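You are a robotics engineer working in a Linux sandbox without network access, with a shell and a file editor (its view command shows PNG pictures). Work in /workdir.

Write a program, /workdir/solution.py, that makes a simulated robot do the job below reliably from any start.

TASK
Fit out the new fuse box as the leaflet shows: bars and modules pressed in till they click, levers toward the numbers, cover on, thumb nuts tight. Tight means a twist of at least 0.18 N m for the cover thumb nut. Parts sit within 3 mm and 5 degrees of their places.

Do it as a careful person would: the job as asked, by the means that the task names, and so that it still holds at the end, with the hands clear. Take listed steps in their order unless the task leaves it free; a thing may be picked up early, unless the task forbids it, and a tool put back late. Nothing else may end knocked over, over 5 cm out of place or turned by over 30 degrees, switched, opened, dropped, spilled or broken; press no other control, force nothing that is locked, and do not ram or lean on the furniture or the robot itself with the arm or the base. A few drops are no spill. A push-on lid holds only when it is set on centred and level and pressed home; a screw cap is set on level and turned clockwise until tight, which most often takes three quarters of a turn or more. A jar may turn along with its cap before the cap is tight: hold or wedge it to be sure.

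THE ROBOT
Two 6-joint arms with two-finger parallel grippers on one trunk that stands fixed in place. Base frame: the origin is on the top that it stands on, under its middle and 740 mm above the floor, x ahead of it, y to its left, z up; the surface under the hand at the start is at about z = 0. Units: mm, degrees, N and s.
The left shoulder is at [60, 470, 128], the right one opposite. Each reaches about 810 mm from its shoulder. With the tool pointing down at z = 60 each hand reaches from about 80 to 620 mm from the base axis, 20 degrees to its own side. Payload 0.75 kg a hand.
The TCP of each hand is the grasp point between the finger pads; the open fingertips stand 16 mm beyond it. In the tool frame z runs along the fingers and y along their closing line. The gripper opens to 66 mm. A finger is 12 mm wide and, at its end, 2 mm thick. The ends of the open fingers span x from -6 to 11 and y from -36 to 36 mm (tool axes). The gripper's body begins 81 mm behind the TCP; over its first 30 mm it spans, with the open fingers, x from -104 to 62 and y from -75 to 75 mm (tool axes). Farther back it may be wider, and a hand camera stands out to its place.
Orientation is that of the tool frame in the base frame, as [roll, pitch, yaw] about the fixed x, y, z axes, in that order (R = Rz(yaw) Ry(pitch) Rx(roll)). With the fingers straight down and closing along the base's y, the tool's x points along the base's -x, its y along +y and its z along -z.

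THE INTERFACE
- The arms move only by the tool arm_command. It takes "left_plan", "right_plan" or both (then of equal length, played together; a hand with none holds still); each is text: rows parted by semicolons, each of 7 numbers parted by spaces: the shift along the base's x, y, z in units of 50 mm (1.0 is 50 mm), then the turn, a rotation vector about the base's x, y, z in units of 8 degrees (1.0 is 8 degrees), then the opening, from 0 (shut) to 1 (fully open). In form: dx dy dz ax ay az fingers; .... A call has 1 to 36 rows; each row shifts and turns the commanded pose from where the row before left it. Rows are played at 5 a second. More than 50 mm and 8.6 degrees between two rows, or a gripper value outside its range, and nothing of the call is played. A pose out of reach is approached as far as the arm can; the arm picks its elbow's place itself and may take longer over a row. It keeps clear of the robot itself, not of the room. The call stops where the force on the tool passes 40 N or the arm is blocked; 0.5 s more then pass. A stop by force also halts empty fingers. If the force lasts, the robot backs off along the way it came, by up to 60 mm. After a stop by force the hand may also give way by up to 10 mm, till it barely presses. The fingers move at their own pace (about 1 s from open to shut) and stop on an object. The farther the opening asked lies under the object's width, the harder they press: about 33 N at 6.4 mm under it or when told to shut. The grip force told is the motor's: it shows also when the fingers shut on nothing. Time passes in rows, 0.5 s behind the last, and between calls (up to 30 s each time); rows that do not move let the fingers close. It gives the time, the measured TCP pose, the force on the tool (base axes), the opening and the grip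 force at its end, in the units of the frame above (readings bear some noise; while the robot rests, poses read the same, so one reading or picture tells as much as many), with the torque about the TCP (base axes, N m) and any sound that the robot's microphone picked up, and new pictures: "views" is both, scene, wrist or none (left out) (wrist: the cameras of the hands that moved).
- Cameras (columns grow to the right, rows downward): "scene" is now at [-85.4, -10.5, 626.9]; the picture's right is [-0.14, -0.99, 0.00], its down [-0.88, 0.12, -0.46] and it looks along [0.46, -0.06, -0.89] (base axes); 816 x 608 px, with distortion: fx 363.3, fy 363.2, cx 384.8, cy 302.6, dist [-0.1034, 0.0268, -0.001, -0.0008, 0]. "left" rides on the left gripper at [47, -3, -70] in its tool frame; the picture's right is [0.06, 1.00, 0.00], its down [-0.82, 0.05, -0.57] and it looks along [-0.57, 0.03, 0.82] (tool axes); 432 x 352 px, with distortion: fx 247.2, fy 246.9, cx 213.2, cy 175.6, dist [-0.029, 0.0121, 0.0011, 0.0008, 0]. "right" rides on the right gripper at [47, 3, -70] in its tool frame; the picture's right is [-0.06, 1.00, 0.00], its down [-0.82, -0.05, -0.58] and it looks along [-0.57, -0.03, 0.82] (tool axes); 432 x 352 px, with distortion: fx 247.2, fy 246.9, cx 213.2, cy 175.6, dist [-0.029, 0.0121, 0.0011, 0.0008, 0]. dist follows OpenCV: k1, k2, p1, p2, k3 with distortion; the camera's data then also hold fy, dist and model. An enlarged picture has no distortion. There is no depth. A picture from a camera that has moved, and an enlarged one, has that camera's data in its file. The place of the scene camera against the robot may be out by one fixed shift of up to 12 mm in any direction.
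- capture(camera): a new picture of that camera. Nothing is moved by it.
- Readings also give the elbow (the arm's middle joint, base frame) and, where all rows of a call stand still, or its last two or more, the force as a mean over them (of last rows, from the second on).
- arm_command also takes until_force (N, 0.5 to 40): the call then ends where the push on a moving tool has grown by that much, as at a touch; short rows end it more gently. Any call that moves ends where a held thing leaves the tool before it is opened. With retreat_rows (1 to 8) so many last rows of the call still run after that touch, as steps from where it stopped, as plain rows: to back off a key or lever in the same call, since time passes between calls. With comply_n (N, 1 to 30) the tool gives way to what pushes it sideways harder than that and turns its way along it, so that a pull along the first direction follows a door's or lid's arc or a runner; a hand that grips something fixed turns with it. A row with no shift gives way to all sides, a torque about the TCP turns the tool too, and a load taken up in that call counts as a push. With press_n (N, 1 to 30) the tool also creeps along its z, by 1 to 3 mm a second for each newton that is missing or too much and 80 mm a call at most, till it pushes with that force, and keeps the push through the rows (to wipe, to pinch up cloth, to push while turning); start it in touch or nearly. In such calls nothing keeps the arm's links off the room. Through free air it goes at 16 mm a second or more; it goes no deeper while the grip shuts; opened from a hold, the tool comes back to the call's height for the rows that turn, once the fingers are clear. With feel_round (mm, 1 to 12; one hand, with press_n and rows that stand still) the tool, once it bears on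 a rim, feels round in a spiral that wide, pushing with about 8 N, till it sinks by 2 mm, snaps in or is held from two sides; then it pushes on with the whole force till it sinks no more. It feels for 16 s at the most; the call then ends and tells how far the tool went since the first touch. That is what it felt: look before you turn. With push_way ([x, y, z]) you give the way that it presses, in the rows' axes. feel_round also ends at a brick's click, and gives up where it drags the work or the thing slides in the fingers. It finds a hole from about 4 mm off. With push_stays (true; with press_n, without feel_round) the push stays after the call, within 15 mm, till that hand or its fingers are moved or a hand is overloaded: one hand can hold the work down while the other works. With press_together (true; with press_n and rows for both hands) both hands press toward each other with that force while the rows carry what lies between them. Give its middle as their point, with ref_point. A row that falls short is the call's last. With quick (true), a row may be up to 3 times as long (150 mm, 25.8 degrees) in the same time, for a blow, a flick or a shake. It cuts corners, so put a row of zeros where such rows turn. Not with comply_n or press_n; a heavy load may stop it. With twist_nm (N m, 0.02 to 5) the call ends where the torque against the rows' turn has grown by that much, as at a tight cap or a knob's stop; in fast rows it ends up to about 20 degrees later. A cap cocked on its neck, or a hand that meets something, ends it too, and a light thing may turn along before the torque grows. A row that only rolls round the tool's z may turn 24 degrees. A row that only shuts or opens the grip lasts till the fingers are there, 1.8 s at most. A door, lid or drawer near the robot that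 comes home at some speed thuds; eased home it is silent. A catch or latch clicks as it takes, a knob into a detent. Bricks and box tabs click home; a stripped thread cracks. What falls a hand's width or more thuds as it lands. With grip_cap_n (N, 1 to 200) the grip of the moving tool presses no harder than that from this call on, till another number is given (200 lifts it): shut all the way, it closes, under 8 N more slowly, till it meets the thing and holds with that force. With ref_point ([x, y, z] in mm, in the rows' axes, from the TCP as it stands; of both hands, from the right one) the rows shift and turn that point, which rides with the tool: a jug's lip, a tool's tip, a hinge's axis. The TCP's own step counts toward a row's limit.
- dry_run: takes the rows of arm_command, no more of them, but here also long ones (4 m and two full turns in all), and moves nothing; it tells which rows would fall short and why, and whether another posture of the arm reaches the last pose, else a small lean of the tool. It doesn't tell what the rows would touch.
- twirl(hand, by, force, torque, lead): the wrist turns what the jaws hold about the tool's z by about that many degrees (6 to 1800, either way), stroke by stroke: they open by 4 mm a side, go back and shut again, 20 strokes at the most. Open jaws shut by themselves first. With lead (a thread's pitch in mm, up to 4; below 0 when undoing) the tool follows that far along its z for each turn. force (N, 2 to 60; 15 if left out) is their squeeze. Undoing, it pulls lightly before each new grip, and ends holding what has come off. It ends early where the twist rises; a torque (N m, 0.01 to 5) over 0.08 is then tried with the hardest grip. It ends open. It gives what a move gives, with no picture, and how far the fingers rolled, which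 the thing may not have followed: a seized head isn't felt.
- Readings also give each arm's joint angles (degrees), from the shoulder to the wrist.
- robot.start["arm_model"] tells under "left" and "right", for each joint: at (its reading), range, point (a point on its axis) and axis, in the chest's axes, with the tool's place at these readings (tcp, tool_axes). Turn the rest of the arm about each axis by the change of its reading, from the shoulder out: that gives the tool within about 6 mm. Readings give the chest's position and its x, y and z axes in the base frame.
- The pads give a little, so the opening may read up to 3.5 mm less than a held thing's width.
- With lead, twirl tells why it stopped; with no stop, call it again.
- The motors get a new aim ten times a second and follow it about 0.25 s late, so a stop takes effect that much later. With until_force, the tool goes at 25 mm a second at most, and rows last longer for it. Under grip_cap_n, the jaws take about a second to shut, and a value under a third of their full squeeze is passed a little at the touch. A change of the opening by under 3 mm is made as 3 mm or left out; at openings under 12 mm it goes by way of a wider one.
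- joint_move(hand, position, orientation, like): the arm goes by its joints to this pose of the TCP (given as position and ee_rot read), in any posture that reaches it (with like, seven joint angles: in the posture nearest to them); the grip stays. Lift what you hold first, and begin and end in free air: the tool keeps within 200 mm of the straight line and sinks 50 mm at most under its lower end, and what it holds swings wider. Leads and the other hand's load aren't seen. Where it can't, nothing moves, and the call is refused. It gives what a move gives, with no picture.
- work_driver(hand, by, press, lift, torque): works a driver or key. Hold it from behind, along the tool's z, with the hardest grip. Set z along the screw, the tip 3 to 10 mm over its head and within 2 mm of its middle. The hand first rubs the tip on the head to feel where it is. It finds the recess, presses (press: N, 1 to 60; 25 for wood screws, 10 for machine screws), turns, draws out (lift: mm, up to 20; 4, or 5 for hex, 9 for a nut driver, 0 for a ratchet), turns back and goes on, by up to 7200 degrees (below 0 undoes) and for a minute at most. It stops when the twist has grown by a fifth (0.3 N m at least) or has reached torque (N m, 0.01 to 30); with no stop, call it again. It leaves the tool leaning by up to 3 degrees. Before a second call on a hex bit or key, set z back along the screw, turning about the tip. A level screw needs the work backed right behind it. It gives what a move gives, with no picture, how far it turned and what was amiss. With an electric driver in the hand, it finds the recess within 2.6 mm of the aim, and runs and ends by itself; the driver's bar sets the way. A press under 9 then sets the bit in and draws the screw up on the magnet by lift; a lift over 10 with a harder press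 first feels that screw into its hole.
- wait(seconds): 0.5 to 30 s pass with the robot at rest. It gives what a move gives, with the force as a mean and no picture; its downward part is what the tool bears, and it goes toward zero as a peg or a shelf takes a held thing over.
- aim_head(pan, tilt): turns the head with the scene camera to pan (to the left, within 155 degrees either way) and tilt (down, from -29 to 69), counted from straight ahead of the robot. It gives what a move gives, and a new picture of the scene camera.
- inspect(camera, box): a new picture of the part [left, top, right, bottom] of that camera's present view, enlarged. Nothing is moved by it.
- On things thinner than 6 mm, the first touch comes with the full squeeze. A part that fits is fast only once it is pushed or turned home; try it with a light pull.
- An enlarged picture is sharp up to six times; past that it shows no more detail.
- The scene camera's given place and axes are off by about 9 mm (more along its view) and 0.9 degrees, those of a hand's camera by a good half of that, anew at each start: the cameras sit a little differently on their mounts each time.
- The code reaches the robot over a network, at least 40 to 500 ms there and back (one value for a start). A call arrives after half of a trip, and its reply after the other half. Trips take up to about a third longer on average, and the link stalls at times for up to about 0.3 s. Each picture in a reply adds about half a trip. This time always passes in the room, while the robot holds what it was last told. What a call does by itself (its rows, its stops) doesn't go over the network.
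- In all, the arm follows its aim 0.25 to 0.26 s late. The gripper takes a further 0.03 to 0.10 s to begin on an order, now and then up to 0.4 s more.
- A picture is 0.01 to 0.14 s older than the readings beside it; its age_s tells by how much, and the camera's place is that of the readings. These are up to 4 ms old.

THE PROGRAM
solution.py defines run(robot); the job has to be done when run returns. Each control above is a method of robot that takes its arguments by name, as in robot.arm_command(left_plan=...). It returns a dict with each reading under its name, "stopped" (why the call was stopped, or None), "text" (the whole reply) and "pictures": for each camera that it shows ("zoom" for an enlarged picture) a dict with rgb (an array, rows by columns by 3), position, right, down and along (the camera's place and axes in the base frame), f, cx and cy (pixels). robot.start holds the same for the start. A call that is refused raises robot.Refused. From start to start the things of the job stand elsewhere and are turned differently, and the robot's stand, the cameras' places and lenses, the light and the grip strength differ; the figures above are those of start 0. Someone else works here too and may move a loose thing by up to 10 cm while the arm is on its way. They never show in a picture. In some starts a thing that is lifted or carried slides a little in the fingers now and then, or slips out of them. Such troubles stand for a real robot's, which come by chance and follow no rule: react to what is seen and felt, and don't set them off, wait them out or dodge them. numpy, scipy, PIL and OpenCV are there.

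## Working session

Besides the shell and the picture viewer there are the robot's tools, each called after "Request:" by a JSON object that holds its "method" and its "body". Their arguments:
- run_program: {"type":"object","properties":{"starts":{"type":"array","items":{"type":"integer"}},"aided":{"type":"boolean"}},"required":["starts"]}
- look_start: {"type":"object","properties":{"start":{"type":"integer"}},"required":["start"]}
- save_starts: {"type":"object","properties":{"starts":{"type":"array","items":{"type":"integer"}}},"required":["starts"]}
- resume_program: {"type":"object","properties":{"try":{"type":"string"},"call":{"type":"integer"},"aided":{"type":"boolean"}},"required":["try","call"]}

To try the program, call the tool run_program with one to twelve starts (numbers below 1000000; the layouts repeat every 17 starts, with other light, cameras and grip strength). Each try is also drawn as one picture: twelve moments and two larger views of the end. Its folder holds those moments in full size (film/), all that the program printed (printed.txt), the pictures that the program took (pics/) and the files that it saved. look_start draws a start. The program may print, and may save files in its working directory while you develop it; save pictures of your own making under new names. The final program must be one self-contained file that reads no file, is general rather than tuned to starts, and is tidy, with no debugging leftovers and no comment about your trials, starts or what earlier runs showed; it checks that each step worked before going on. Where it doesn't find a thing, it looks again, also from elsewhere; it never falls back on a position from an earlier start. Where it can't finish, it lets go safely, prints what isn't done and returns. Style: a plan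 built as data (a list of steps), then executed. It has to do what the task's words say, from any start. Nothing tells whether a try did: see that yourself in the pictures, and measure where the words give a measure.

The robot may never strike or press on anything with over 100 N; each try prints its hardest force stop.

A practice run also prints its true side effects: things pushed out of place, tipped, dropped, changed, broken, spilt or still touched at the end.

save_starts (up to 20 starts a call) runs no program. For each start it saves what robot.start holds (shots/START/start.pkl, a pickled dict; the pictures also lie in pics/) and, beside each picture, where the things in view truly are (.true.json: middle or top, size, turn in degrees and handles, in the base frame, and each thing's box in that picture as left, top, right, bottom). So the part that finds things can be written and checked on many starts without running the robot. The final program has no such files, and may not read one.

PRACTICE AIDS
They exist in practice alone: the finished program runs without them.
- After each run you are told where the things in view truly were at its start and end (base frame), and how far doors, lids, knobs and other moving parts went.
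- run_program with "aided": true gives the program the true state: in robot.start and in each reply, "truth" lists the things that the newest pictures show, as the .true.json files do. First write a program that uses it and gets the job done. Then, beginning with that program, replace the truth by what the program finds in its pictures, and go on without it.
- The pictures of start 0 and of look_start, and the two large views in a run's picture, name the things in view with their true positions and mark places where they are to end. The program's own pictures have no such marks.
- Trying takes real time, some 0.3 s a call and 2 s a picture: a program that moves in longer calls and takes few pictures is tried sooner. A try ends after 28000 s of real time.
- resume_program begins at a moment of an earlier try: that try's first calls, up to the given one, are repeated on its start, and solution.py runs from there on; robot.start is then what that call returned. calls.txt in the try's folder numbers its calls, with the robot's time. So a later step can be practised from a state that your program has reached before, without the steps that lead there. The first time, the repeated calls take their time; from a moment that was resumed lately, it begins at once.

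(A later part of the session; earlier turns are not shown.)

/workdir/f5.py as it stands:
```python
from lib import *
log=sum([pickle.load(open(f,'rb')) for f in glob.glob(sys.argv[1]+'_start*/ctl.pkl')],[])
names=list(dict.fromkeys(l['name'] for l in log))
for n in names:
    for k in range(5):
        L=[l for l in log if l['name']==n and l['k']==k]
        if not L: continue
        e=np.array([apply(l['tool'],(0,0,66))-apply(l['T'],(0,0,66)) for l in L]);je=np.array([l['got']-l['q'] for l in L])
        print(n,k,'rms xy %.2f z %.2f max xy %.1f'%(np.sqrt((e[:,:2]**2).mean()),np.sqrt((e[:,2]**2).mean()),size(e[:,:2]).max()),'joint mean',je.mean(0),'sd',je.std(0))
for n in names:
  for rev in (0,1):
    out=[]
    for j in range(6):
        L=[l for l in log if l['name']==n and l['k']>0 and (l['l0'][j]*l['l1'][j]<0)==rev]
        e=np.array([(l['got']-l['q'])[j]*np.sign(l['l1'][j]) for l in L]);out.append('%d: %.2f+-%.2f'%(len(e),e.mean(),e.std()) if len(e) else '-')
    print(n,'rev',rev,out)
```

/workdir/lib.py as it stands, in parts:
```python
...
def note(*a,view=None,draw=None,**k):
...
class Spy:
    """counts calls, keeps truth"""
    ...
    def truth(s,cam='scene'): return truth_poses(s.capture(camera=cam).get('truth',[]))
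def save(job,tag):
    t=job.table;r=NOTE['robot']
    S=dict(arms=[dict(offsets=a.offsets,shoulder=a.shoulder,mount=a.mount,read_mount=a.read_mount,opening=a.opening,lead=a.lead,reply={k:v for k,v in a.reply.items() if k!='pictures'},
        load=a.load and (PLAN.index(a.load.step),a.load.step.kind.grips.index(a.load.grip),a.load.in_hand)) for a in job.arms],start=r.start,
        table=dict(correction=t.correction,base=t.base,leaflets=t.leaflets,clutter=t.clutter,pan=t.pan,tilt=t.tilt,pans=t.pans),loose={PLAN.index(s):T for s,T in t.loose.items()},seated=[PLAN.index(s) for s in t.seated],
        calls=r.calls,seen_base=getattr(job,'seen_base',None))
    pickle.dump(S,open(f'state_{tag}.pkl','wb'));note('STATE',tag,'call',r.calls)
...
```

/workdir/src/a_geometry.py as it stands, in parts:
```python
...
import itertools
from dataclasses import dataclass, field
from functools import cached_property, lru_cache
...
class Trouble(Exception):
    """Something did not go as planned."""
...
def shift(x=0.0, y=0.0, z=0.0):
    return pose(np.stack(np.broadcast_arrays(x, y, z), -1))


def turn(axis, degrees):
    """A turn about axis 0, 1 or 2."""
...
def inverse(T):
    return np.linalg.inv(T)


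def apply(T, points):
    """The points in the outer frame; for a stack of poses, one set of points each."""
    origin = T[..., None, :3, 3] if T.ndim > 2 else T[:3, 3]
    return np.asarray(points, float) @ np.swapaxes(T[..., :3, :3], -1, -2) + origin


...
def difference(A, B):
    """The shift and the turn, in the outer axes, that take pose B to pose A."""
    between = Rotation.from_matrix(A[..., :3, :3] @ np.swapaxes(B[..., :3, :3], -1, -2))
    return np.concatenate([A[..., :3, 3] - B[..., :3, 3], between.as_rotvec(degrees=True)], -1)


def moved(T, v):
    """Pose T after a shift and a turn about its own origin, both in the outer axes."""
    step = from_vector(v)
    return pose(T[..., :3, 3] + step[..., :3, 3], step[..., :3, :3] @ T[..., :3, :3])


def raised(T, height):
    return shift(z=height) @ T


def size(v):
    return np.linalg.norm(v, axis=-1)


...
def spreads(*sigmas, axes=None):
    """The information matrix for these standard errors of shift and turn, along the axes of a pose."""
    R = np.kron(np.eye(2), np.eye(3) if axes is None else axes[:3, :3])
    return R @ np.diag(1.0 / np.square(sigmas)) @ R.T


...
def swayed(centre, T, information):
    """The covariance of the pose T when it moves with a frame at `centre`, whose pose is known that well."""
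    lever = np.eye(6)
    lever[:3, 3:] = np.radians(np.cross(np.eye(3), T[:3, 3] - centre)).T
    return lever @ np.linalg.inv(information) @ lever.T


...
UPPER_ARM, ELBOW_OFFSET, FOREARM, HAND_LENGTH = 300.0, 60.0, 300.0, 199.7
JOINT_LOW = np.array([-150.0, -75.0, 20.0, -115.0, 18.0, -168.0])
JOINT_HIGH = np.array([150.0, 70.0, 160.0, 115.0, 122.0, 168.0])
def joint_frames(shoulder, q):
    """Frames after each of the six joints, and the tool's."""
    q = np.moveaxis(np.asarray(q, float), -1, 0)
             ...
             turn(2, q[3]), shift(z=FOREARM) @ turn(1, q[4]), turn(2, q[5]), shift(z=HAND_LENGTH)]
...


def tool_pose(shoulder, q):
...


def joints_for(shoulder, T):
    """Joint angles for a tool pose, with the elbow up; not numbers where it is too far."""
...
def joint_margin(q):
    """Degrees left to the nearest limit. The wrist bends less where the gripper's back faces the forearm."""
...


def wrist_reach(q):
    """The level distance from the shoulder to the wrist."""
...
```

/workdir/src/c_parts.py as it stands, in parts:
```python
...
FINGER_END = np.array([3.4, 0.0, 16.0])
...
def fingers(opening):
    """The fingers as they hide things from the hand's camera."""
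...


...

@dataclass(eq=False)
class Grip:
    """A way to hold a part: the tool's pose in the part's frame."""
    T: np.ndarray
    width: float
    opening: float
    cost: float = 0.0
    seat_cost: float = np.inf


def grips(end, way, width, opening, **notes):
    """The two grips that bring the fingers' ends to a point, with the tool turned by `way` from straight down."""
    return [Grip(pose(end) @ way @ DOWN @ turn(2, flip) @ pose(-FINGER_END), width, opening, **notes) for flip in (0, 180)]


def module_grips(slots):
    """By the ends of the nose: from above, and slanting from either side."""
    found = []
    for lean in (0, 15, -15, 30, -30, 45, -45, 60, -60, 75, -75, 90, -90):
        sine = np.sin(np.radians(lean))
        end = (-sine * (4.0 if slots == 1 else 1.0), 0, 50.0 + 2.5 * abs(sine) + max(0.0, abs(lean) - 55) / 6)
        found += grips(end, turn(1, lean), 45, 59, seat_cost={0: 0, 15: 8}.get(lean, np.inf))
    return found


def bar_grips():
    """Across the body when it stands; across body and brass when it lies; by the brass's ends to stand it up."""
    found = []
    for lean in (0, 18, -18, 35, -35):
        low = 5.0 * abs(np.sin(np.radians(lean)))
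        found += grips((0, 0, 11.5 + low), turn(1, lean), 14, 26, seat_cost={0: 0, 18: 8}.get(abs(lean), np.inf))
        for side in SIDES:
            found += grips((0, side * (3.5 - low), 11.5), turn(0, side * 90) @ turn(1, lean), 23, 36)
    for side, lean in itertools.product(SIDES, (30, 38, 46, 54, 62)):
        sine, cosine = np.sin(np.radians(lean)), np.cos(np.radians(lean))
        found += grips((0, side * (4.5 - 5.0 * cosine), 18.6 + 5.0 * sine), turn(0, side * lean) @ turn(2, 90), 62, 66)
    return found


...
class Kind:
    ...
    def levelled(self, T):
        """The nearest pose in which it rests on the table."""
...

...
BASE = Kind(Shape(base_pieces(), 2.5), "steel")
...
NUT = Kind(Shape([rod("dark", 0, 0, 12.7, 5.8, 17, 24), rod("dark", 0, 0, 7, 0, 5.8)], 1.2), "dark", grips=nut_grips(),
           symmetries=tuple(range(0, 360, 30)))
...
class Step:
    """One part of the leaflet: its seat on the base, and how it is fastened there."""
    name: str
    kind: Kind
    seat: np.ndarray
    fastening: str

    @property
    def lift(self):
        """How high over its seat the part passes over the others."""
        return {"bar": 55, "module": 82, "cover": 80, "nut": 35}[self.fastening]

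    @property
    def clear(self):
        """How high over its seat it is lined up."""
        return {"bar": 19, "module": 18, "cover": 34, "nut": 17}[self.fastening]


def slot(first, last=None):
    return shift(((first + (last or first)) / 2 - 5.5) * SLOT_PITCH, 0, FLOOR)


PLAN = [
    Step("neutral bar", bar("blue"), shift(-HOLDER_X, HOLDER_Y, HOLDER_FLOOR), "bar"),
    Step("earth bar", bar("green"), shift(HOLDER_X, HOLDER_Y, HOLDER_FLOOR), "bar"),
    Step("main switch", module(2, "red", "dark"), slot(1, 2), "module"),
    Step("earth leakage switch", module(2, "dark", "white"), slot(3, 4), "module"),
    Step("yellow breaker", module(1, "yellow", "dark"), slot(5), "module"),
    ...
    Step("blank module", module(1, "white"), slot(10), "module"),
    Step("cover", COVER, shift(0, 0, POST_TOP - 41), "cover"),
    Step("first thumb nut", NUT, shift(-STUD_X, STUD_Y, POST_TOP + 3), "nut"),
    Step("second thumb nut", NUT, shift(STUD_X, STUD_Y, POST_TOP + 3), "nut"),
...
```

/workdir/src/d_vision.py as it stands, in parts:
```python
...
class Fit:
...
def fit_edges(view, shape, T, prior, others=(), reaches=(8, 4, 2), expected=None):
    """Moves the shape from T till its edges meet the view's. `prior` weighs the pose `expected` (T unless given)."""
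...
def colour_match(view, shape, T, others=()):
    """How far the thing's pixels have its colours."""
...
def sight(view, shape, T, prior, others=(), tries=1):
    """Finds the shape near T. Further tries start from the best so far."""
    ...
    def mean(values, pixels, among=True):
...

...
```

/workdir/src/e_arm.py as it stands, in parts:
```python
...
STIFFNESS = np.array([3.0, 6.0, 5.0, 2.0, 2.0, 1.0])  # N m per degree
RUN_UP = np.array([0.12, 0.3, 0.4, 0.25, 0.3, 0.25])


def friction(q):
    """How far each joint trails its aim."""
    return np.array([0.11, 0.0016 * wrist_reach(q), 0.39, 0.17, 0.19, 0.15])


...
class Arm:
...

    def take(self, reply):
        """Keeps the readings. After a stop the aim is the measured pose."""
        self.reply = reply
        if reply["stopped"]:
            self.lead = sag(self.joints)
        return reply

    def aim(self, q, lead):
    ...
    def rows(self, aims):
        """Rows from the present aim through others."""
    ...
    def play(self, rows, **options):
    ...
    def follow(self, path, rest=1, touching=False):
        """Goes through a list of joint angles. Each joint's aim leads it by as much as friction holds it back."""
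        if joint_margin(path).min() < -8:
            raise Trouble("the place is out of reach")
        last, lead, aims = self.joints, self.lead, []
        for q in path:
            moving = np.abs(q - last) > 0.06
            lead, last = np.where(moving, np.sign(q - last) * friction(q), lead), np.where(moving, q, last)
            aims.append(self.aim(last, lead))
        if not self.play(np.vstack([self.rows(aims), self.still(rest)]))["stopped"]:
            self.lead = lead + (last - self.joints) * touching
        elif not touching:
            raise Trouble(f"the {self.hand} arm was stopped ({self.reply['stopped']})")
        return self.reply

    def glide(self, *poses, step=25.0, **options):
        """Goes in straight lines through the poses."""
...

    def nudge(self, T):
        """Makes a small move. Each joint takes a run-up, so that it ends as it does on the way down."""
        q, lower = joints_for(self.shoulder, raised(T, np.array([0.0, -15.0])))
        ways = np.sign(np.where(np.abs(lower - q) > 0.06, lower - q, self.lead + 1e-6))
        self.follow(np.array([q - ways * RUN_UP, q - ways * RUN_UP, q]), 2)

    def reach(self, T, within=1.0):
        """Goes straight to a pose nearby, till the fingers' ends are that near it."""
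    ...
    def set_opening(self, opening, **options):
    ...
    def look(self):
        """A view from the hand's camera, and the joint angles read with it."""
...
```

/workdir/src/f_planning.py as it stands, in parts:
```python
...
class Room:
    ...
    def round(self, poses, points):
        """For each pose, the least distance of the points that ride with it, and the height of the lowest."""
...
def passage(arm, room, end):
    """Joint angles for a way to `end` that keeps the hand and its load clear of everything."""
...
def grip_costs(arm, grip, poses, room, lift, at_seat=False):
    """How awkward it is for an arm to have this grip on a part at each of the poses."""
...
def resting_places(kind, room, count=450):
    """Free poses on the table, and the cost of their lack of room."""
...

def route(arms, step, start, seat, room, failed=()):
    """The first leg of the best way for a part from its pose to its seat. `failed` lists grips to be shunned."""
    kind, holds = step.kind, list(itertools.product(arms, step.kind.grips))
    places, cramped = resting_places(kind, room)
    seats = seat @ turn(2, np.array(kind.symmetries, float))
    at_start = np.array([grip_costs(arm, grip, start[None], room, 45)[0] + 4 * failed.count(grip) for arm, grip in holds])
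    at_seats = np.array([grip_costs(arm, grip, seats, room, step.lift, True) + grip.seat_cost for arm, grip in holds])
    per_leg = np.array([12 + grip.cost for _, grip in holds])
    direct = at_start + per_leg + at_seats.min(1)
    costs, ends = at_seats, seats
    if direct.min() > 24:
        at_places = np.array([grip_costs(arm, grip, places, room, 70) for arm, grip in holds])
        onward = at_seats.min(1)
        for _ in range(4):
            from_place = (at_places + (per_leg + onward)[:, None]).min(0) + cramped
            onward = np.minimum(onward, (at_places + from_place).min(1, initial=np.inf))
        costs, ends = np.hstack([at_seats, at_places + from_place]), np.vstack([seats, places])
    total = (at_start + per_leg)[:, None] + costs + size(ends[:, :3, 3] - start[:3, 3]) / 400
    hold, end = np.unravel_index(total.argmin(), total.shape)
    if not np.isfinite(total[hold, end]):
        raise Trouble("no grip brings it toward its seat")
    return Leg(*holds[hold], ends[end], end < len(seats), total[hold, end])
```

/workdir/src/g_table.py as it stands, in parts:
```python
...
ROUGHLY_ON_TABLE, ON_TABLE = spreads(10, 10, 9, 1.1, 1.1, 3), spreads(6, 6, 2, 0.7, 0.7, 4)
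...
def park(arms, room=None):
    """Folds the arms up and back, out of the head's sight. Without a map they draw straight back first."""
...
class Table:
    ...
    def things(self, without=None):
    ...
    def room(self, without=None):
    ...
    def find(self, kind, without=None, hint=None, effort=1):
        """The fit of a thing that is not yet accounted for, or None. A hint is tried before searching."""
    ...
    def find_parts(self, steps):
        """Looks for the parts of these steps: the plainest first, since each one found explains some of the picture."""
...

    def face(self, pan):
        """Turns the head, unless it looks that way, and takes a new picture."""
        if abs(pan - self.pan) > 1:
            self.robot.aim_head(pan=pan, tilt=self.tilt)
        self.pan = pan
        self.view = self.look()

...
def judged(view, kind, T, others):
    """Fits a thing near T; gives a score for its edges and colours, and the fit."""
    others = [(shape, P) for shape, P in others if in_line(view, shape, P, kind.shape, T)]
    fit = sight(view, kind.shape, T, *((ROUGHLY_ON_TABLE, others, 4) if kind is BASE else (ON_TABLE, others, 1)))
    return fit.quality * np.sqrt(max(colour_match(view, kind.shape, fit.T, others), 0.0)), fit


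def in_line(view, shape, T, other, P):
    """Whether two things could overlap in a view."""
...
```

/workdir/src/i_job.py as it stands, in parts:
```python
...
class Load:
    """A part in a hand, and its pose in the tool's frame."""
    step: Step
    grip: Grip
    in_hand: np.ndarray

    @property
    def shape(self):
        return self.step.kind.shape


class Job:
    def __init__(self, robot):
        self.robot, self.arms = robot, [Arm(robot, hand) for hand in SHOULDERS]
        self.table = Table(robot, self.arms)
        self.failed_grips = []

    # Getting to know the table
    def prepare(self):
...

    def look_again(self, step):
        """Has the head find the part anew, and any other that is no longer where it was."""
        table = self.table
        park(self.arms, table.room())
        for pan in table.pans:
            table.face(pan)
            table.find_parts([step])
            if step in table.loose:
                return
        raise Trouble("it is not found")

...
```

```bash
cd /workdir; cat >> f5.py <<'EOF'
E=[]
for l in log:
    S=SHOULDERS[l['hand']];W=turn(2,l['q'][0])[:3,:3]
    d=difference(tool_pose(S,l['got']),tool_pose(S,l['q']));m=difference(tool_pose(S,l['q']),tool_pose(S,l['q0']))
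    E.append(np.r_[d[:3]@W,d[3:]@W,m[:3]@W,l['k']])
E=np.array(E);print('sd',E[:,:6].std(0),'mean',E[:,:6].mean(0));print(np.corrcoef(E[:,:6].T))
k=E[1:,-1]>0
print('auto',[round(np.corrcoef(E[1:,j][k],E[:-1,j][k])[0,1],2) for j in range(6)])
k=E[2:,-1]>1
print('auto2',[round(np.corrcoef(E[2:,j][k],E[:-2,j][k])[0,1],2) for j in range(6)])
for k in range(5): print(k,E[E[:,-1]==k,:6].std(0))
print(E[:20])
EOF
python3 f5.py runs/024 | tail -38; head -5 runs/024_start17/calls.txt | cut -c1-300
```

```text
ease8 rev 0 ['25: 0.02+-0.09', '26: 0.07+-0.16', '42: -0.01+-0.31', '12: 0.16+-0.14', '48: -0.01+-0.27', '20: 0.16+-0.16']
ease8 rev 1 ['23: -0.04+-0.07', '22: 0.01+-0.16', '6: 0.37+-0.35', '36: 0.13+-0.15', '-', '28: 0.06+-0.16']
ease14 rev 0 ['25: 0.05+-0.08', '29: 0.07+-0.13', '48: 0.01+-0.24', '17: 0.13+-0.14', '48: 0.00+-0.25', '20: 0.07+-0.12']
ease14 rev 1 ['23: -0.02+-0.11', '19: -0.02+-0.14', '-', '31: 0.11+-0.15', '-', '28: 0.12+-0.22']
sd [0.65 0.93 1.41 0.18 0.2  0.19] mean [ 0.07  0.02 -0.03 -0.    0.   -0.  ]
[[ 1.    0.07  0.41  0.06 -0.35  0.01]
 [ 0.07  1.    0.16  0.44 -0.19  0.2 ]
 [ 0.41  0.16  1.    0.19 -0.48  0.02]
 [ 0.06  0.44  0.19  1.   -0.08  0.14]
 [-0.35 -0.19 -0.48 -0.08  1.   -0.08]
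 [ 0.01  0.2   0.02  0.14 -0.08  1.  ]]
auto [np.float64(-0.3), np.float64(-0.32), np.float64(-0.44), np.float64(-0.58), np.float64(-0.24), np.float64(-0.36)]
auto2 [np.float64(-0.16), np.float64(-0.24), np.float64(-0.17), np.float64(0.07), np.float64(-0.33), np.float64(-0.18)]
0 [0.68 0.98 1.8  0.16 0.21 0.18]
1 [0.59 0.97 1.32 0.18 0.21 0.16]
2 [0.73 0.87 1.25 0.19 0.23 0.18]
3 [0.53 0.8  1.09 0.21 0.17 0.2 ]
4 [0.61 0.93 1.34 0.18 0.18 0.22]
[[  0.51  -0.45   0.3    0.06  -0.19  -0.05   2.66  -7.62 -29.7    0.  ]
 [ -0.51  -1.33  -0.9   -0.    -0.    -0.15  -1.65   2.46 -18.3    1.  ]
 [  0.52   1.18   0.    -0.13   0.06   0.45  -0.13   4.7   -7.1    2.  ]
 [ -0.6    1.55  -1.2    0.03   0.22   0.05  -1.14  -1.7   -3.     3.  ]
 [ -0.45  -0.6    1.7    0.16   0.06   0.15   0.86  -1.64  -4.8    4.  ]
 [  0.01   1.24   1.2    0.16  -0.16   0.15  -5.29  -0.34 -27.9    0.  ]
 [ -0.32  -1.35  -0.7   -0.25   0.13  -0.26   2.22  -0.55 -19.2    1.  ]
 [  0.31   0.47   0.2   -0.    -0.     0.25   2.23   2.69  -7.3    2.  ]
 [ -0.23   0.64  -0.1    0.13  -0.06   0.05   0.64  -0.99  -3.2    3.  ]
 [  0.56  -0.28   0.1   -0.03   0.1    0.05  -0.44   0.02  -5.9    4.  ]
 [  0.59  -0.04  -2.5   -0.15   0.38  -0.05   3.81  -4.22 -30.7    0.  ]
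 [  0.61   0.62   1.4    0.38  -0.51  -0.05  -2.24   1.49 -15.5    1.  ]
 [ -0.48  -0.22  -1.2   -0.41   0.29  -0.15  -1.01   1.45  -9.4    2.  ]
 [  0.2    0.22  -0.1    0.29   0.09  -0.05   1.2    0.79  -1.8    3.  ]
 [  0.58  -0.69   0.03   0.03  -0.12  -0.05  -0.86   0.16  -6.13   4.  ]
 [  0.27   0.22   2.2    0.13  -0.38   0.45  -1.12  -4.78 -30.9    0.  ]
 [  0.72  -0.84  -1.    -0.06   0.19  -0.35   0.26   0.94 -20.2    1.  ]
 [  0.06  -0.08  -0.53   0.1    0.07  -0.06  -0.18   3.18  -6.67   2.  ]
 [ -0.57  -0.51  -1.6   -0.22   0.03   0.05   0.98   1.11  -2.8    3.  ]
 [ -0.79   0.08   1.4   -0.03   0.1   -0.06   0.76   0.77  -4.4    4.  ]]
1 4.6 s arm_command
2 7.8 s arm_command
3 11.9 s arm_command
4 12.9 s arm_command
5 14.5 s arm_command
```

```bash
cd /workdir
python3 - <<'EOF'
import re
def sub(path,a,b,count=1):
    s=open(path).read()
    assert a in s,(path,a)
    open(path,'w').write(s.replace(a,b,count))
p='src/e_arm.py'
sub(p,"RUN_UP = np.array([0.12, 0.3, 0.4, 0.25, 0.3, 0.25])\n","")
sub(p,"[0.11, 0.0016 * wrist_reach(q), 0.39, 0.17, 0.19, 0.15]","[0.125, 0.0016 * wrist_reach(q), 0.35, 0.13, 0.19, 0.12]")
sub(p,"self.lead = lead + (last - self.joints) * touching","self.lead = lead + (last - self.joints) * (1.0 if touching else 0.4)")
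sub(p,"""            moving = np.abs(q - last) > 0.06
            lead, last = np.where(moving, np.sign(q - last) * friction(q), lead), np.where(moving, q, last)
""","""            moving = np.abs(q - last) > 0.06
            lead, last = np.where(moving, np.sign(q - last) * friction(q), lead), np.where(moving, q, last)
""")
s=open(p).read()
a=s.index("    def nudge(");b=s.index("    @property\n    def clicked")
s=s[:a]+'''    def reach(self, T, within):
        """Goes straight to a pose nearby, till the fingers' ends are that near it."""
        for _ in range(4):
            off = apply(self.tool, FINGER_END) - apply(T, FINGER_END)
            if size(off * (1, 1, 0.6)) < within and size(difference(T, self.tool)[3:]) < 0.9:
                break
            self.glide(T, rest=2, step=15)

    def bear(self, point, force, shares):
        """Bears straight down at a point, reaching the force by these shares of the change, a row each."""
        q = self.joints
        frames = joint_frames(self.shoulder, q)
        torques = np.array([T[:3, axis] @ np.cross(point - T[:3, 3], (0, 0, -1)) / 1000 for T, axis in zip(frames, JOINT_AXES)])
        lead = np.sign(torques) * friction(q) * (0, 1, 1, 0, 0, 0) * min(force / 4, 1) + force * torques / STIFFNESS
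        if not self.play(self.rows([self.aim(q, self.lead + share * (lead - self.lead)) for share in shares]))["stopped"]:
            self.lead = lead + q - self.joints

    def press(self, point, force):
        """Presses straight down at a point for a moment and eases off again; tells whether something clicked."""
        self.bear(point, force, (0.25, 0.5, 0.75, 1, 1))
        clicked = self.clicked
        self.bear(point, 1.0, (0.5, 1))
        return clicked or self.clicked

'''+s[b:]
open(p,'w').write(s)
sub('src/a_geometry.py',"JOINT_LOW = ","JOINT_AXES = (2, 1, 1, 2, 1, 2)\nJOINT_LOW = ")

p='src/c_parts.py'
s=open(p).read()
a=s.index("@dataclass(eq=False)\nclass Step:");b=s.index("def slot(")
s=s[:a]+'''@dataclass(eq=False)
class Fastening:
    """How a part comes home. The heights count from its seat."""
    action: str
    over: float  # it passes over the other parts
    stages: tuple  # it is lined up
    guided: float  # it is within its guides
    resting: float  # it bears on its catch, seat or thread
    beside: float = 0.0  # how far aside it comes down, to keep off a neighbour


CLIP = Fastening("click_in", 55, (28, 17), 8.0, 4.0)
FIRST_ON_RAIL = Fastening("click_in", 60, (28, 15), 7.5, 5.0)
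NEXT_ON_RAIL = Fastening("click_in", 82, (32, 15), 7.5, 5.0, beside=6.0)
LAY_ON = Fastening("lay_on", 60, (36, 23), 5.0, 0.0)
SCREW_ON = Fastening("screw_on", 35, (22, 15), 7.0, 5.0)


@dataclass(eq=False)
class Step:
    """One part of the leaflet: its seat on the base, and how it is fastened there."""
    name: str
    kind: Kind
    seat: np.ndarray
    fastening: Fastening


'''+s[b:]
s=s.replace('HOLDER_FLOOR), "bar")','HOLDER_FLOOR), CLIP)').replace('slot(1, 2), "module"','slot(1, 2), FIRST_ON_RAIL').replace('"module"),','NEXT_ON_RAIL),').replace('41), "cover")','41), LAY_ON)').replace('3), "nut")','3), SCREW_ON)')
s=s.replace('''        found += grips(end, turn(1, lean), 45, 59, seat_cost={0: 0, 15: 8}.get(lean, np.inf))
    return found
''','''        found += grips(end, turn(1, lean), 45, 59, seat_cost={0: 0, 15: 8}.get(lean, np.inf))
    for grip in found:
        grip.seat_cost += 1.5 * (grip.T[0, 0] < 0)  # from the neighbour's side the hand's camera sees less
    return found
''').replace("    cost: float = 0.0\n","").replace("(0, 0, 11.5 + low)","(0, 0, 12.5 + low * 0.7)")
open(p,'w').write(s)

p='src/f_planning.py'
s=open(p).read()
a=s.index("def route(")
s=s[:a]+'''def route(arms, step, start, seat, room, failed):
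    """The first leg of the best way for a part to its seat, from the pose `start` or else from the hand that holds it.

    `failed` lists grips to be shunned."""
    kind, holds = step.kind, list(itertools.product(arms, step.kind.grips))
    if start is None:
        arm = next(arm for arm in arms if arm.load)
        start, at_start = arm.tool @ arm.load.in_hand, np.r_[np.full(len(holds), np.inf), 0]
        holds.append((arm, replace(arm.load.grip, T=inverse(arm.load.in_hand))))
    else:
        at_start = np.array([grip_costs(arm, grip, start[None], room, 45)[0] + 4 * failed.count(grip) for arm, grip in holds])
    seats = seat @ turn(2, np.array(kind.symmetries, float))
    at_seats = np.array([grip_costs(arm, grip, seats, room, step.fastening.over, True) + grip.seat_cost for arm, grip in holds])
    costs, ends = at_seats, seats
    if (at_start + at_seats.min(1)).min() > LEG_COST:
        places, cramped = resting_places(kind, room)
        at_places = np.array([grip_costs(arm, grip, places, room, 70) for arm, grip in holds])
        onward = at_seats.min(1)
        for _ in range(4):
            from_place = (at_places + LEG_COST + onward[:, None]).min(0) + cramped
            onward = np.minimum(onward, (at_places + from_place).min(1, initial=np.inf))
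        costs, ends = np.hstack([at_seats, at_places + from_place]), np.vstack([seats, places])
    total = at_start[:, None] + costs + size(ends[:, :3, 3] - start[:3, 3]) / 400
    hold, end = np.unravel_index(total.argmin(), total.shape)
    if not np.isfinite(total[hold, end]):
        raise Trouble("no grip brings it toward its seat")
    return Leg(*holds[hold], ends[end], end < len(seats), total[hold, end])
'''
s=s.replace('''@dataclass
class Leg:''','''LEG_COST = 12.0


@dataclass
class Leg:''')
open(p,'w').write(s)
sub('src/a_geometry.py',"import dataclass, field","import dataclass, field, replace")

p='src/i_job.py'
s=open(p).read()
a=s.index("    def look_again(")
s=s[:a]+'''    def look_again(self):
        """Has the head find the base and the loose parts anew, since something is not as it was."""
        table, held = self.table, [arm.load.step for arm in self.arms if arm.load]
        park(self.arms, table.room())
        table.face(table.pans[0])
        table.follow_base()
        wanted = [step for step in PLAN if step not in table.seated + held]
        for pan in table.pans:
            table.face(pan)
            table.find_parts(wanted)
            wanted = [step for step in wanted if step not in table.loose]
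            note("again", pan, [step.name for step in wanted], view=table.view, draw=table.things())
            if not wanted:
                break

    # Moving parts

    def hover(self, arm, T, heights, room):
        """Goes to the greatest height over a pose that the arm can reach."""
        park([other for other in self.arms if other is not arm], room)
        postures = joints_for(arm.shoulder, raised(T, np.array(heights, float)))
        margins = joint_margin(postures)
        if margins.max() < -2:
            raise Trouble("the place is out of reach")
        arm.follow(passage(arm, room, postures[np.argmax(margins >= min(2, margins.max()))]), 2)

    def rise(self, arm, height):
        tool = arm.tool
        heights = np.arange(height, 0, -5.0)
        heights = heights[joint_margin(joints_for(arm.shoulder, raised(tool, heights))) > -3]
        if len(heights):
            arm.glide(raised(tool, heights[0]), rest=0)

    def sight_loose(self, arm, step, T, doubt):
        """The pose of a loose part near T, as the hand's camera sees it."""
        view, _ = arm.look()
        kind, tool = step.kind, view.T @ inverse(arm.mount)
        others = [(shape, P) for shape, P in self.table.things(step) if in_line(view, shape, P, kind.shape, T)]
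        others.append((fingers(round(arm.width)), tool))
        level = raised(kind.levelled(T), np.clip(T[2, 3] - kind.levelled(T)[2, 3], -3, 3))
        near, far = (sight(view, kind.shape, level, spreads(d, d, 1.8, 0.6, 0.6, 0.2 if kind is NUT else 0.7 * d), others, tries)
                     for d, tries in ((doubt, 1), (9, 2)))
        fit = far if far.quality > 1.12 * near.quality else near
        colours = colour_match(view, kind.shape, fit.T, others)
        note("loose", step.name, near.quality, far.quality, colours, difference(fit.T, T), view=view, draw=[(kind.shape, fit.T), others[-1]])
        if fit.quality * np.sqrt(max(colours, 0)) < 0.24:
            raise Trouble("it is not where it was seen")
        return fit.T

    def sight_load(self, arm, view, others=()):
        """Sees how the part sits in the hand. It is taken to have slid only where that fits the picture far better."""
        load, tool = arm.load, view.T @ inverse(arm.mount)
        if not arm.holds:
            raise Trouble("it is not between the fingers")
        T, others = tool @ load.in_hand, [(fingers(round(arm.width)), tool), *others]
        kept, slid = (np.linalg.inv(swayed(apply(tool, FINGER_END), T, spreads(*errors, axes=tool)))
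                      for errors in ((0.6, 0.4, 0.6, 0.4, 0.7, 0.4), (3.5, 0.8, 3.5, 1.5, 7, 1.2)))
        near, far = fit_edges(view, load.shape, T, kept, others, (3, 2, 2)), sight(view, load.shape, T, slid, others)
        fit = far if far.quality > (1.2 if load.quality else 1.0) * near.quality else near
        note("load", near.quality, far.quality, arm.width, difference(inverse(tool) @ fit.T, load.in_hand), view=view, draw=[(load.shape, fit.T), others[0]])
        load.in_hand, load.quality = inverse(tool) @ fit.T, fit.quality
        return fit.T

    def pick(self, step, arm, grip):
        table = self.table
        T, arm.opening = table.loose[step], grip.opening
        heights = np.array([90.0, 75, 60, 45, 35])
        seen = apply(inverse(raised(T @ grip.T, heights) @ arm.mount), apply(T, step.kind.shape.middle)[None])[:, 0]
        in_view = size(seen[:, :2]) < 0.55 * seen[:, 2]
        self.hover(arm, T @ grip.T, heights[in_view | (heights < 40)], table.room())
        for height, doubt in ((28, 5), (10, 2), (0, 1.5)):
            T = self.sight_loose(arm, step, T, doubt)
            arm.reach(raised(T @ grip.T, height), 2.5 if height > 10 else 1.3)
            note("at", height, difference(arm.tool, raised(T @ grip.T, height)), arm.reply[arm.hand + "_force"])
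        T = self.sight_loose(arm, step, T, 1.5)
        note("grip", difference(inverse(T) @ arm.tool, grip.T))
        arm.set_opening(0)
        arm.load = Load(step, grip, inverse(arm.tool) @ T)
        arm.load.in_hand[1, 3] = inverse(grip.T)[1, 3]
        del table.loose[step]
        self.rise(arm, 85)
        self.sight_load(arm, arm.look()[0])

    def let_go(self, arm, height):
        """Opens the fingers and draws them straight up."""
        arm.set_opening(arm.load.grip.opening)
        arm.load = None
        arm.glide(raised(arm.tool, 25), step=12, rest=0)
        self.rise(arm, height - 25)

    def set_down(self, arm, T):
        load, table = arm.load, self.table
        self.hover(arm, T @ inverse(load.in_hand), (70, 55, 40), table.room())
        self.sight_load(arm, arm.look()[0])
        tool = T @ inverse(load.in_hand)
        arm.reach(raised(tool, 10), 2.5)
        arm.glide(raised(tool, -3), step=4, touching=True)
        note("down", difference(arm.tool, tool), arm.reply[arm.hand + "_force"])
        table.loose[load.step] = T
        self.let_go(arm, 35)
        table.loose[load.step] = load.step.kind.levelled(self.sight_loose(arm, load.step, T, 3))
        self.rise(arm, 45)

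    def fetch(self, step):
        """Brings the part, by way of other places if need be, into a hand that can seat it."""
        table = self.table
        for _ in range(6):
            held = any(arm.load for arm in self.arms)
            if not held and step not in table.loose:
                raise Trouble("it is not found")
            leg = route(self.arms, step, table.loose.get(step), table.base @ step.seat, table.room(step), self.failed_grips)
            note("leg", step.name, leg.arm.hand, held or step.kind.grips.index(leg.grip), leg.cost, leg.final, leg.to[:3, 3], leg.to[2, :3])
            if not held:
                self.pick(step, leg.arm, leg.grip)
            if leg.final:
                return leg.arm, inverse(table.base) @ leg.to
            self.set_down(leg.arm, leg.to)
        raise Trouble("it does not get nearer to its seat")

    # Seating parts

    def sight_base(self, arm, view, doubt, others):
        """The base's pose as the hand's camera sees it. It stands on the table, so its height and tilt are well known."""
        table, tool = self.table, view.T @ inverse(arm.mount)
        others = [(fingers(round(arm.width)), tool), *others]
        expected = moved(self.seen_base, 0.4 * difference(BASE.levelled(self.seen_base), self.seen_base))
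        prior = spreads(doubt, doubt, 0.9, 0.25, 0.25, doubt / 3)
        fit = fit_edges(view, table.box, expected, prior, others, (4, 2, 2))
        if doubt > 2 or fit.quality < 0.35:
            fit = max(fit, sight(view, table.box, expected, spreads(5, 5, 1.2, 0.3, 0.3, 2), others, 2), key=lambda fit: fit.quality)
        note("base", fit.quality, difference(fit.T, self.seen_base), view=view, draw=[(table.box, fit.T), *others])
        if fit.quality < 0.25:
            raise Trouble("the base is not where it was seen")
        self.seen_base = fit.T

    def offset(self, arm, seat, doubt=1.2):
        """How far the held part is off its seat, in the base's axes."""
        view, _ = arm.look()
        part = self.sight_load(arm, view, [(self.table.box, self.seen_base)])
        self.sight_base(arm, view, doubt, [(arm.load.shape, part)])
        return difference(inverse(self.seen_base) @ part, seat)

    def over_seat(self, arm, seat, x, z):
        """The tool's pose that holds the part that far from its seat."""
        return self.seen_base @ shift(x, 0, z) @ seat @ inverse(arm.load.in_hand)

    def line_up(self, arm, seat, x, z, within):
        for _ in range(4):
            arm.glide(self.over_seat(arm, seat, x, z), rest=2, step=15)
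            off = self.offset(arm, seat) - (x, 0, z, 0, 0, 0)
            note("line", x, z, off)
            if size(off[:2]) < within and abs(off[2]) < 4 and size(off[3:]) < 1.5:
                break

    def approach(self, arm, seat):
        """Brings the held part over its seat, or beside it where it has a neighbour."""
        table, way = self.table, arm.load.step.fastening
        self.seen_base = table.base
        self.hover(arm, self.over_seat(arm, seat, way.beside, 0), way.over + np.array([12, 6, 0]), table.room())
        off = self.offset(arm, seat, 3)
        note("hover", off)
        if size(off[:2] - (way.beside, 0)) > 2.5 or size(off[3:]) > 1.5:
            self.line_up(arm, seat, way.beside, way.over, 2.5)
        self.line_up(arm, seat, way.beside * 0.7, way.stages[0], 3.0)

    def lower(self, arm, seat):
        """Lets the part down into its guides; tells whether it went in."""
        way = arm.load.step.fastening
        self.line_up(arm, seat, way.beside * 0.15, way.stages[1], 1.6)
        arm.glide(*(self.over_seat(arm, seat, -0.04 * way.beside, z) for z in (way.stages[1] - 3, way.resting - 2)),
                  step=4, rest=2, touching=True)
        off = self.offset(arm, seat)
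        note("lowered", off, arm.reply[arm.hand + "_force"], arm.clicked)
        return off[2] < way.guided and size(off[:2]) < 3

    def click_in(self, arm, seat):
        """Presses the part harder and harder till it clicks; tells whether it is home."""
        clicked = arm.clicked
        for force in (12, 18, 24, 30, 36):
            clicked = arm.press(apply(self.seen_base, seat[:3, 3]), force) or clicked
            off = self.offset(arm, seat)
            note("pressed", force, clicked, off, arm.reply[arm.hand + "_force"])
            if clicked and off[2] < 1.5:
                self.let_go(arm, 45)
                return True
            if size(off[3:]) > 4:
                break
        return False

    def lay_on(self, arm, seat):
        self.let_go(arm, 45)
        return True

    def screw_on(self, arm, seat):
        for _ in range(3):
            reply = arm.take(self.robot.twirl(hand=arm.hand, by=1800, lead=1.0, torque=0.28, force=20))
            note("twirled", reply["stopped"], reply["text"].replace("\\n", " | ")[-400:])
            if reply["stopped"]:
                break
        self.let_go(arm, 45)
        return True

    def check_seat(self, arm, step, seat):
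        """How far the part that was let go is off its seat."""
        view, _ = arm.look()
        part, tool = self.seen_base @ seat, view.T @ inverse(arm.mount)
        self.sight_base(arm, view, 1.2, [(step.kind.shape, part)])
        fit = sight(view, step.kind.shape, self.seen_base @ seat, spreads(1, 1, 1.5, 0.7, 2.5, 1, axes=self.seen_base),
                    [(self.table.box, self.seen_base), (fingers(round(arm.width)), tool)])
        off = difference(inverse(self.seen_base) @ fit.T, seat)
        note("seated", step.name, fit.quality, off, view=view, draw=[(step.kind.shape, fit.T)])
        self.table.base = BASE.levelled(moved(self.table.base, 0.5 * difference(self.seen_base, self.table.base)))
        return off

    def install(self, step):
        arm, seat = self.fetch(step)
        self.approach(arm, seat)
        for _ in range(5):
            if self.lower(arm, seat) and getattr(self, step.fastening.action)(arm, seat):
                self.check_seat(arm, step, seat)
                self.table.seated.append(step)
                self.rise(arm, 30)
                return
            arm.glide(raised(arm.tool, step.fastening.stages[1] - step.fastening.resting), step=8)
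        raise Trouble("it does not go home")

    def recover(self):
        """Draws the hands up, sees what they hold and looks the table over."""
        for arm in self.arms:
            if arm.load and not arm.holds:
                arm.load = None
            if not arm.load:
                arm.set_opening(max(arm.opening, arm.width + 12, 30) if arm.opening == 0 else arm.opening)
            if arm.tool[2, 3] < 170:
                self.rise(arm, 180 - arm.tool[2, 3])
        self.look_again()

    def carry_out(self, step):
        for attempt in range(5):
            try:
                if attempt:
                    self.recover()
                return self.install(step)
            except Trouble as trouble:
                reason = trouble
                note("TROUBLE", step.name, str(trouble))
        raise reason
'''
s=s.replace("    in_hand: np.ndarray\n","    in_hand: np.ndarray\n    quality: float = 0.0\n")
s=s.replace("        self.failed_grips = []\n","        self.failed_grips, self.seen_base = [], None\n")
open(p,'w').write(s)
sub('src/e_arm.py','''    def take(self, reply):''','''    @property
    def holds(self):
        return abs(self.width - self.load.grip.width + 1) < 4.5

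    def take(self, reply):''')
sub('src/g_table.py','''    def face(self, pan):''','''    def follow_base(self):
        """Finds the base anew if it is no longer where it was."""
        kind, before, self.base = replace(BASE, shape=self.box), self.base, None
        fit = self.find(kind, hint=before, effort=2)
        self.base = before if fit is None or size(difference(fit.T, before)) < 3 else BASE.levelled(fit.T)
        note("follow", fit is not None, difference(self.base, before))

    def face(self, pan):''')
sub('src/g_table.py',"if kind is BASE else (ON_TABLE","if kind.colour == BASE.colour else (ON_TABLE")
EOF
cat > solution.py <<'EOF'
import sys; sys.path.insert(0,'/workdir')
from lib import *
def run(robot):
    robot=Spy(robot);job=Job(robot);job.prepare();save(job,'prep')
    for k,st in enumerate(PLAN):
        job.carry_out(st);save(job,str(k))
        t=robot.truth()
        if 'base' in t: note('TRUTH',{n:np.round(difference(inverse(t['base'])@T,PLAN[[s.name for s in PLAN].index(n)].seat),0).tolist() for n,T in t.items() if n in [s.name for s in PLAN[:k+1]]})
    park(job.arms,job.table.room())
EOF
python3 -c "import lib"; grep -n "step.lift\|\.clear\|grip.cost" src/*.py; cat shots/0/pics/000_scene.true.json | head -40
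```

```text
src/f_planning.py:117:def grip_costs(arm, grip, poses, room, lift, at_seat=False):
src/f_planning.py:153:        at_start = np.array([grip_costs(arm, grip, start[None], room, 45)[0] + 4 * failed.count(grip) for arm, grip in holds])
src/f_planning.py:155:    at_seats = np.array([grip_costs(arm, grip, seats, room, step.fastening.over, True) + grip.seat_cost for arm, grip in holds])
src/f_planning.py:159:        at_places = np.array([grip_costs(arm, grip, places, room, 70) for arm, grip in holds])
{"time_s": 0.0, "things": [{"name": "fuse box base", "centre": [234.0, -80.0, 42.0], "size": [270.0, 196.0, 83.0], "yaw": -91.0, "tilt": 0, "foot_top_z": [0.0, 83.0], "box": [326, 246, 484, 358]}, {"name": "fuse box cover", "centre": [150.0, 215.0, 31.0], "size": [242.0, 172.0, 62.0], "yaw": -86.0, "tilt": 0, "foot_top_z": [0.0, 62.0], "box": [161, 299, 317, 426]}, {"name": "neutral terminal bar", "centre": [395.0, -48.0, 7.0], "size": [70.0, 14.0, 23.0], "yaw": 124.0, "tilt": 90, "foot_top_z": [0.0, 14.0], "box": [359, 224, 390, 250]}, {"name": "earth terminal bar", "centre": [473.0, 334.0, 7.0], "size": [70.0, 14.0, 23.0], "yaw": 86.0, "tilt": 90, "foot_top_z": [0.0, 14.0], "box": [180, 222, 215, 236]}, {"name": "main switch", "centre": [304.0, -294.0, 18.0], "size": [35.0, 81.0, 74.0], "yaw": 148.0, "tilt": 90, "foot_top_z": [0.0, 35.0], "box": [478, 231, 527, 277]}, {"name": "earth leakage switch", "centre": [391.0, -489.0, 18.0], "size": [35.0, 81.0, 74.0], "yaw": 101.0, "tilt": 90, "foot_top_z": [0.0, 35.0], "box": [553, 191, 601, 233]}, {"name": "circuit breaker", "centre": [97.0, -312.0, 37.0], "size": [17.0, 81.0, 74.0], "yaw": -114.0, "tilt": 0, "foot_top_z": [0.0, 74.0], "box": [532, 322, 559, 375]}, {"name": "circuit breaker", "centre": [200.0, -252.0, 37.0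], "size": [17.0, 81.0, 74.0], "yaw": -87.0, "tilt": 0, "foot_top_z": [0.0, 74.0], "box": [481, 276, 511, 327]}, {"name": "circuit breaker", "centre": [236.0, -506.0, 37.0], "size": [17.0, 81.0, 74.0], "yaw": -88.0, "tilt": 0, "foot_top_z": [0.0, 74.0], "box": [593, 247, 632, 294]}, {"name": "circuit breaker", "centre": [197.0, -334.0, 37.0], "size": [17.0, 81.0, 74.0], "yaw": -69.0, "tilt": 0, "foot_top_z": [0.0, 74.0], "box": [517, 274, 559, 321]}, {"name": "circuit breaker", "centre": [297.0, -389.0, 37.0], "size": [17.0, 81.0, 74.0], "yaw": -91.0, "tilt": 0, "foot_top_z": [0.0, 74.0], "box": [533, 229, 563, 275]}, {"name": "blank module", "centre": [450.0, -374.0, 9.0], "size": [17.0, 81.0, 66.0], "yaw": 148.0, "tilt": 90, "foot_top_z": [0.0, 17.0], "box": [495, 184, 536, 218]}, {"name": "cover thumb nut", "centre": [350.0, 102.0, 9.0], "size": [26.0, 25.0, 17.0], "yaw": 132.0, "tilt": 0, "foot_top_z": [0.0, 17.0], "box": [296, 254, 310, 268]}, {"name": "cover thumb nut", "centre": [393.0, -138.0, 9.0], "size": [26.0, 25.0, 17.0], "yaw": 147.0, "tilt": 0, "foot_top_z": [0.0, 17.0], "box": [410, 225, 423, 238]}, {"name": "fuse box leaflet", "centre": [539.0, -55.0, 133.0], "size": [420.0, 193.0, 265.0], "yaw": -90.0, "tilt": 0, "foot_top_z": [0.0, 265.0], "box": [244, 54, 476, 231]}, {"name": "line cleat", "centre": [320.0, 375.0, 13.0], "size": [15.0, 56.0, 26.0], "yaw": -84.0, "tilt": 0, "foot_top_z": [0.0, 26.0], "box": [161, 274, 175, 299]}]}
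```

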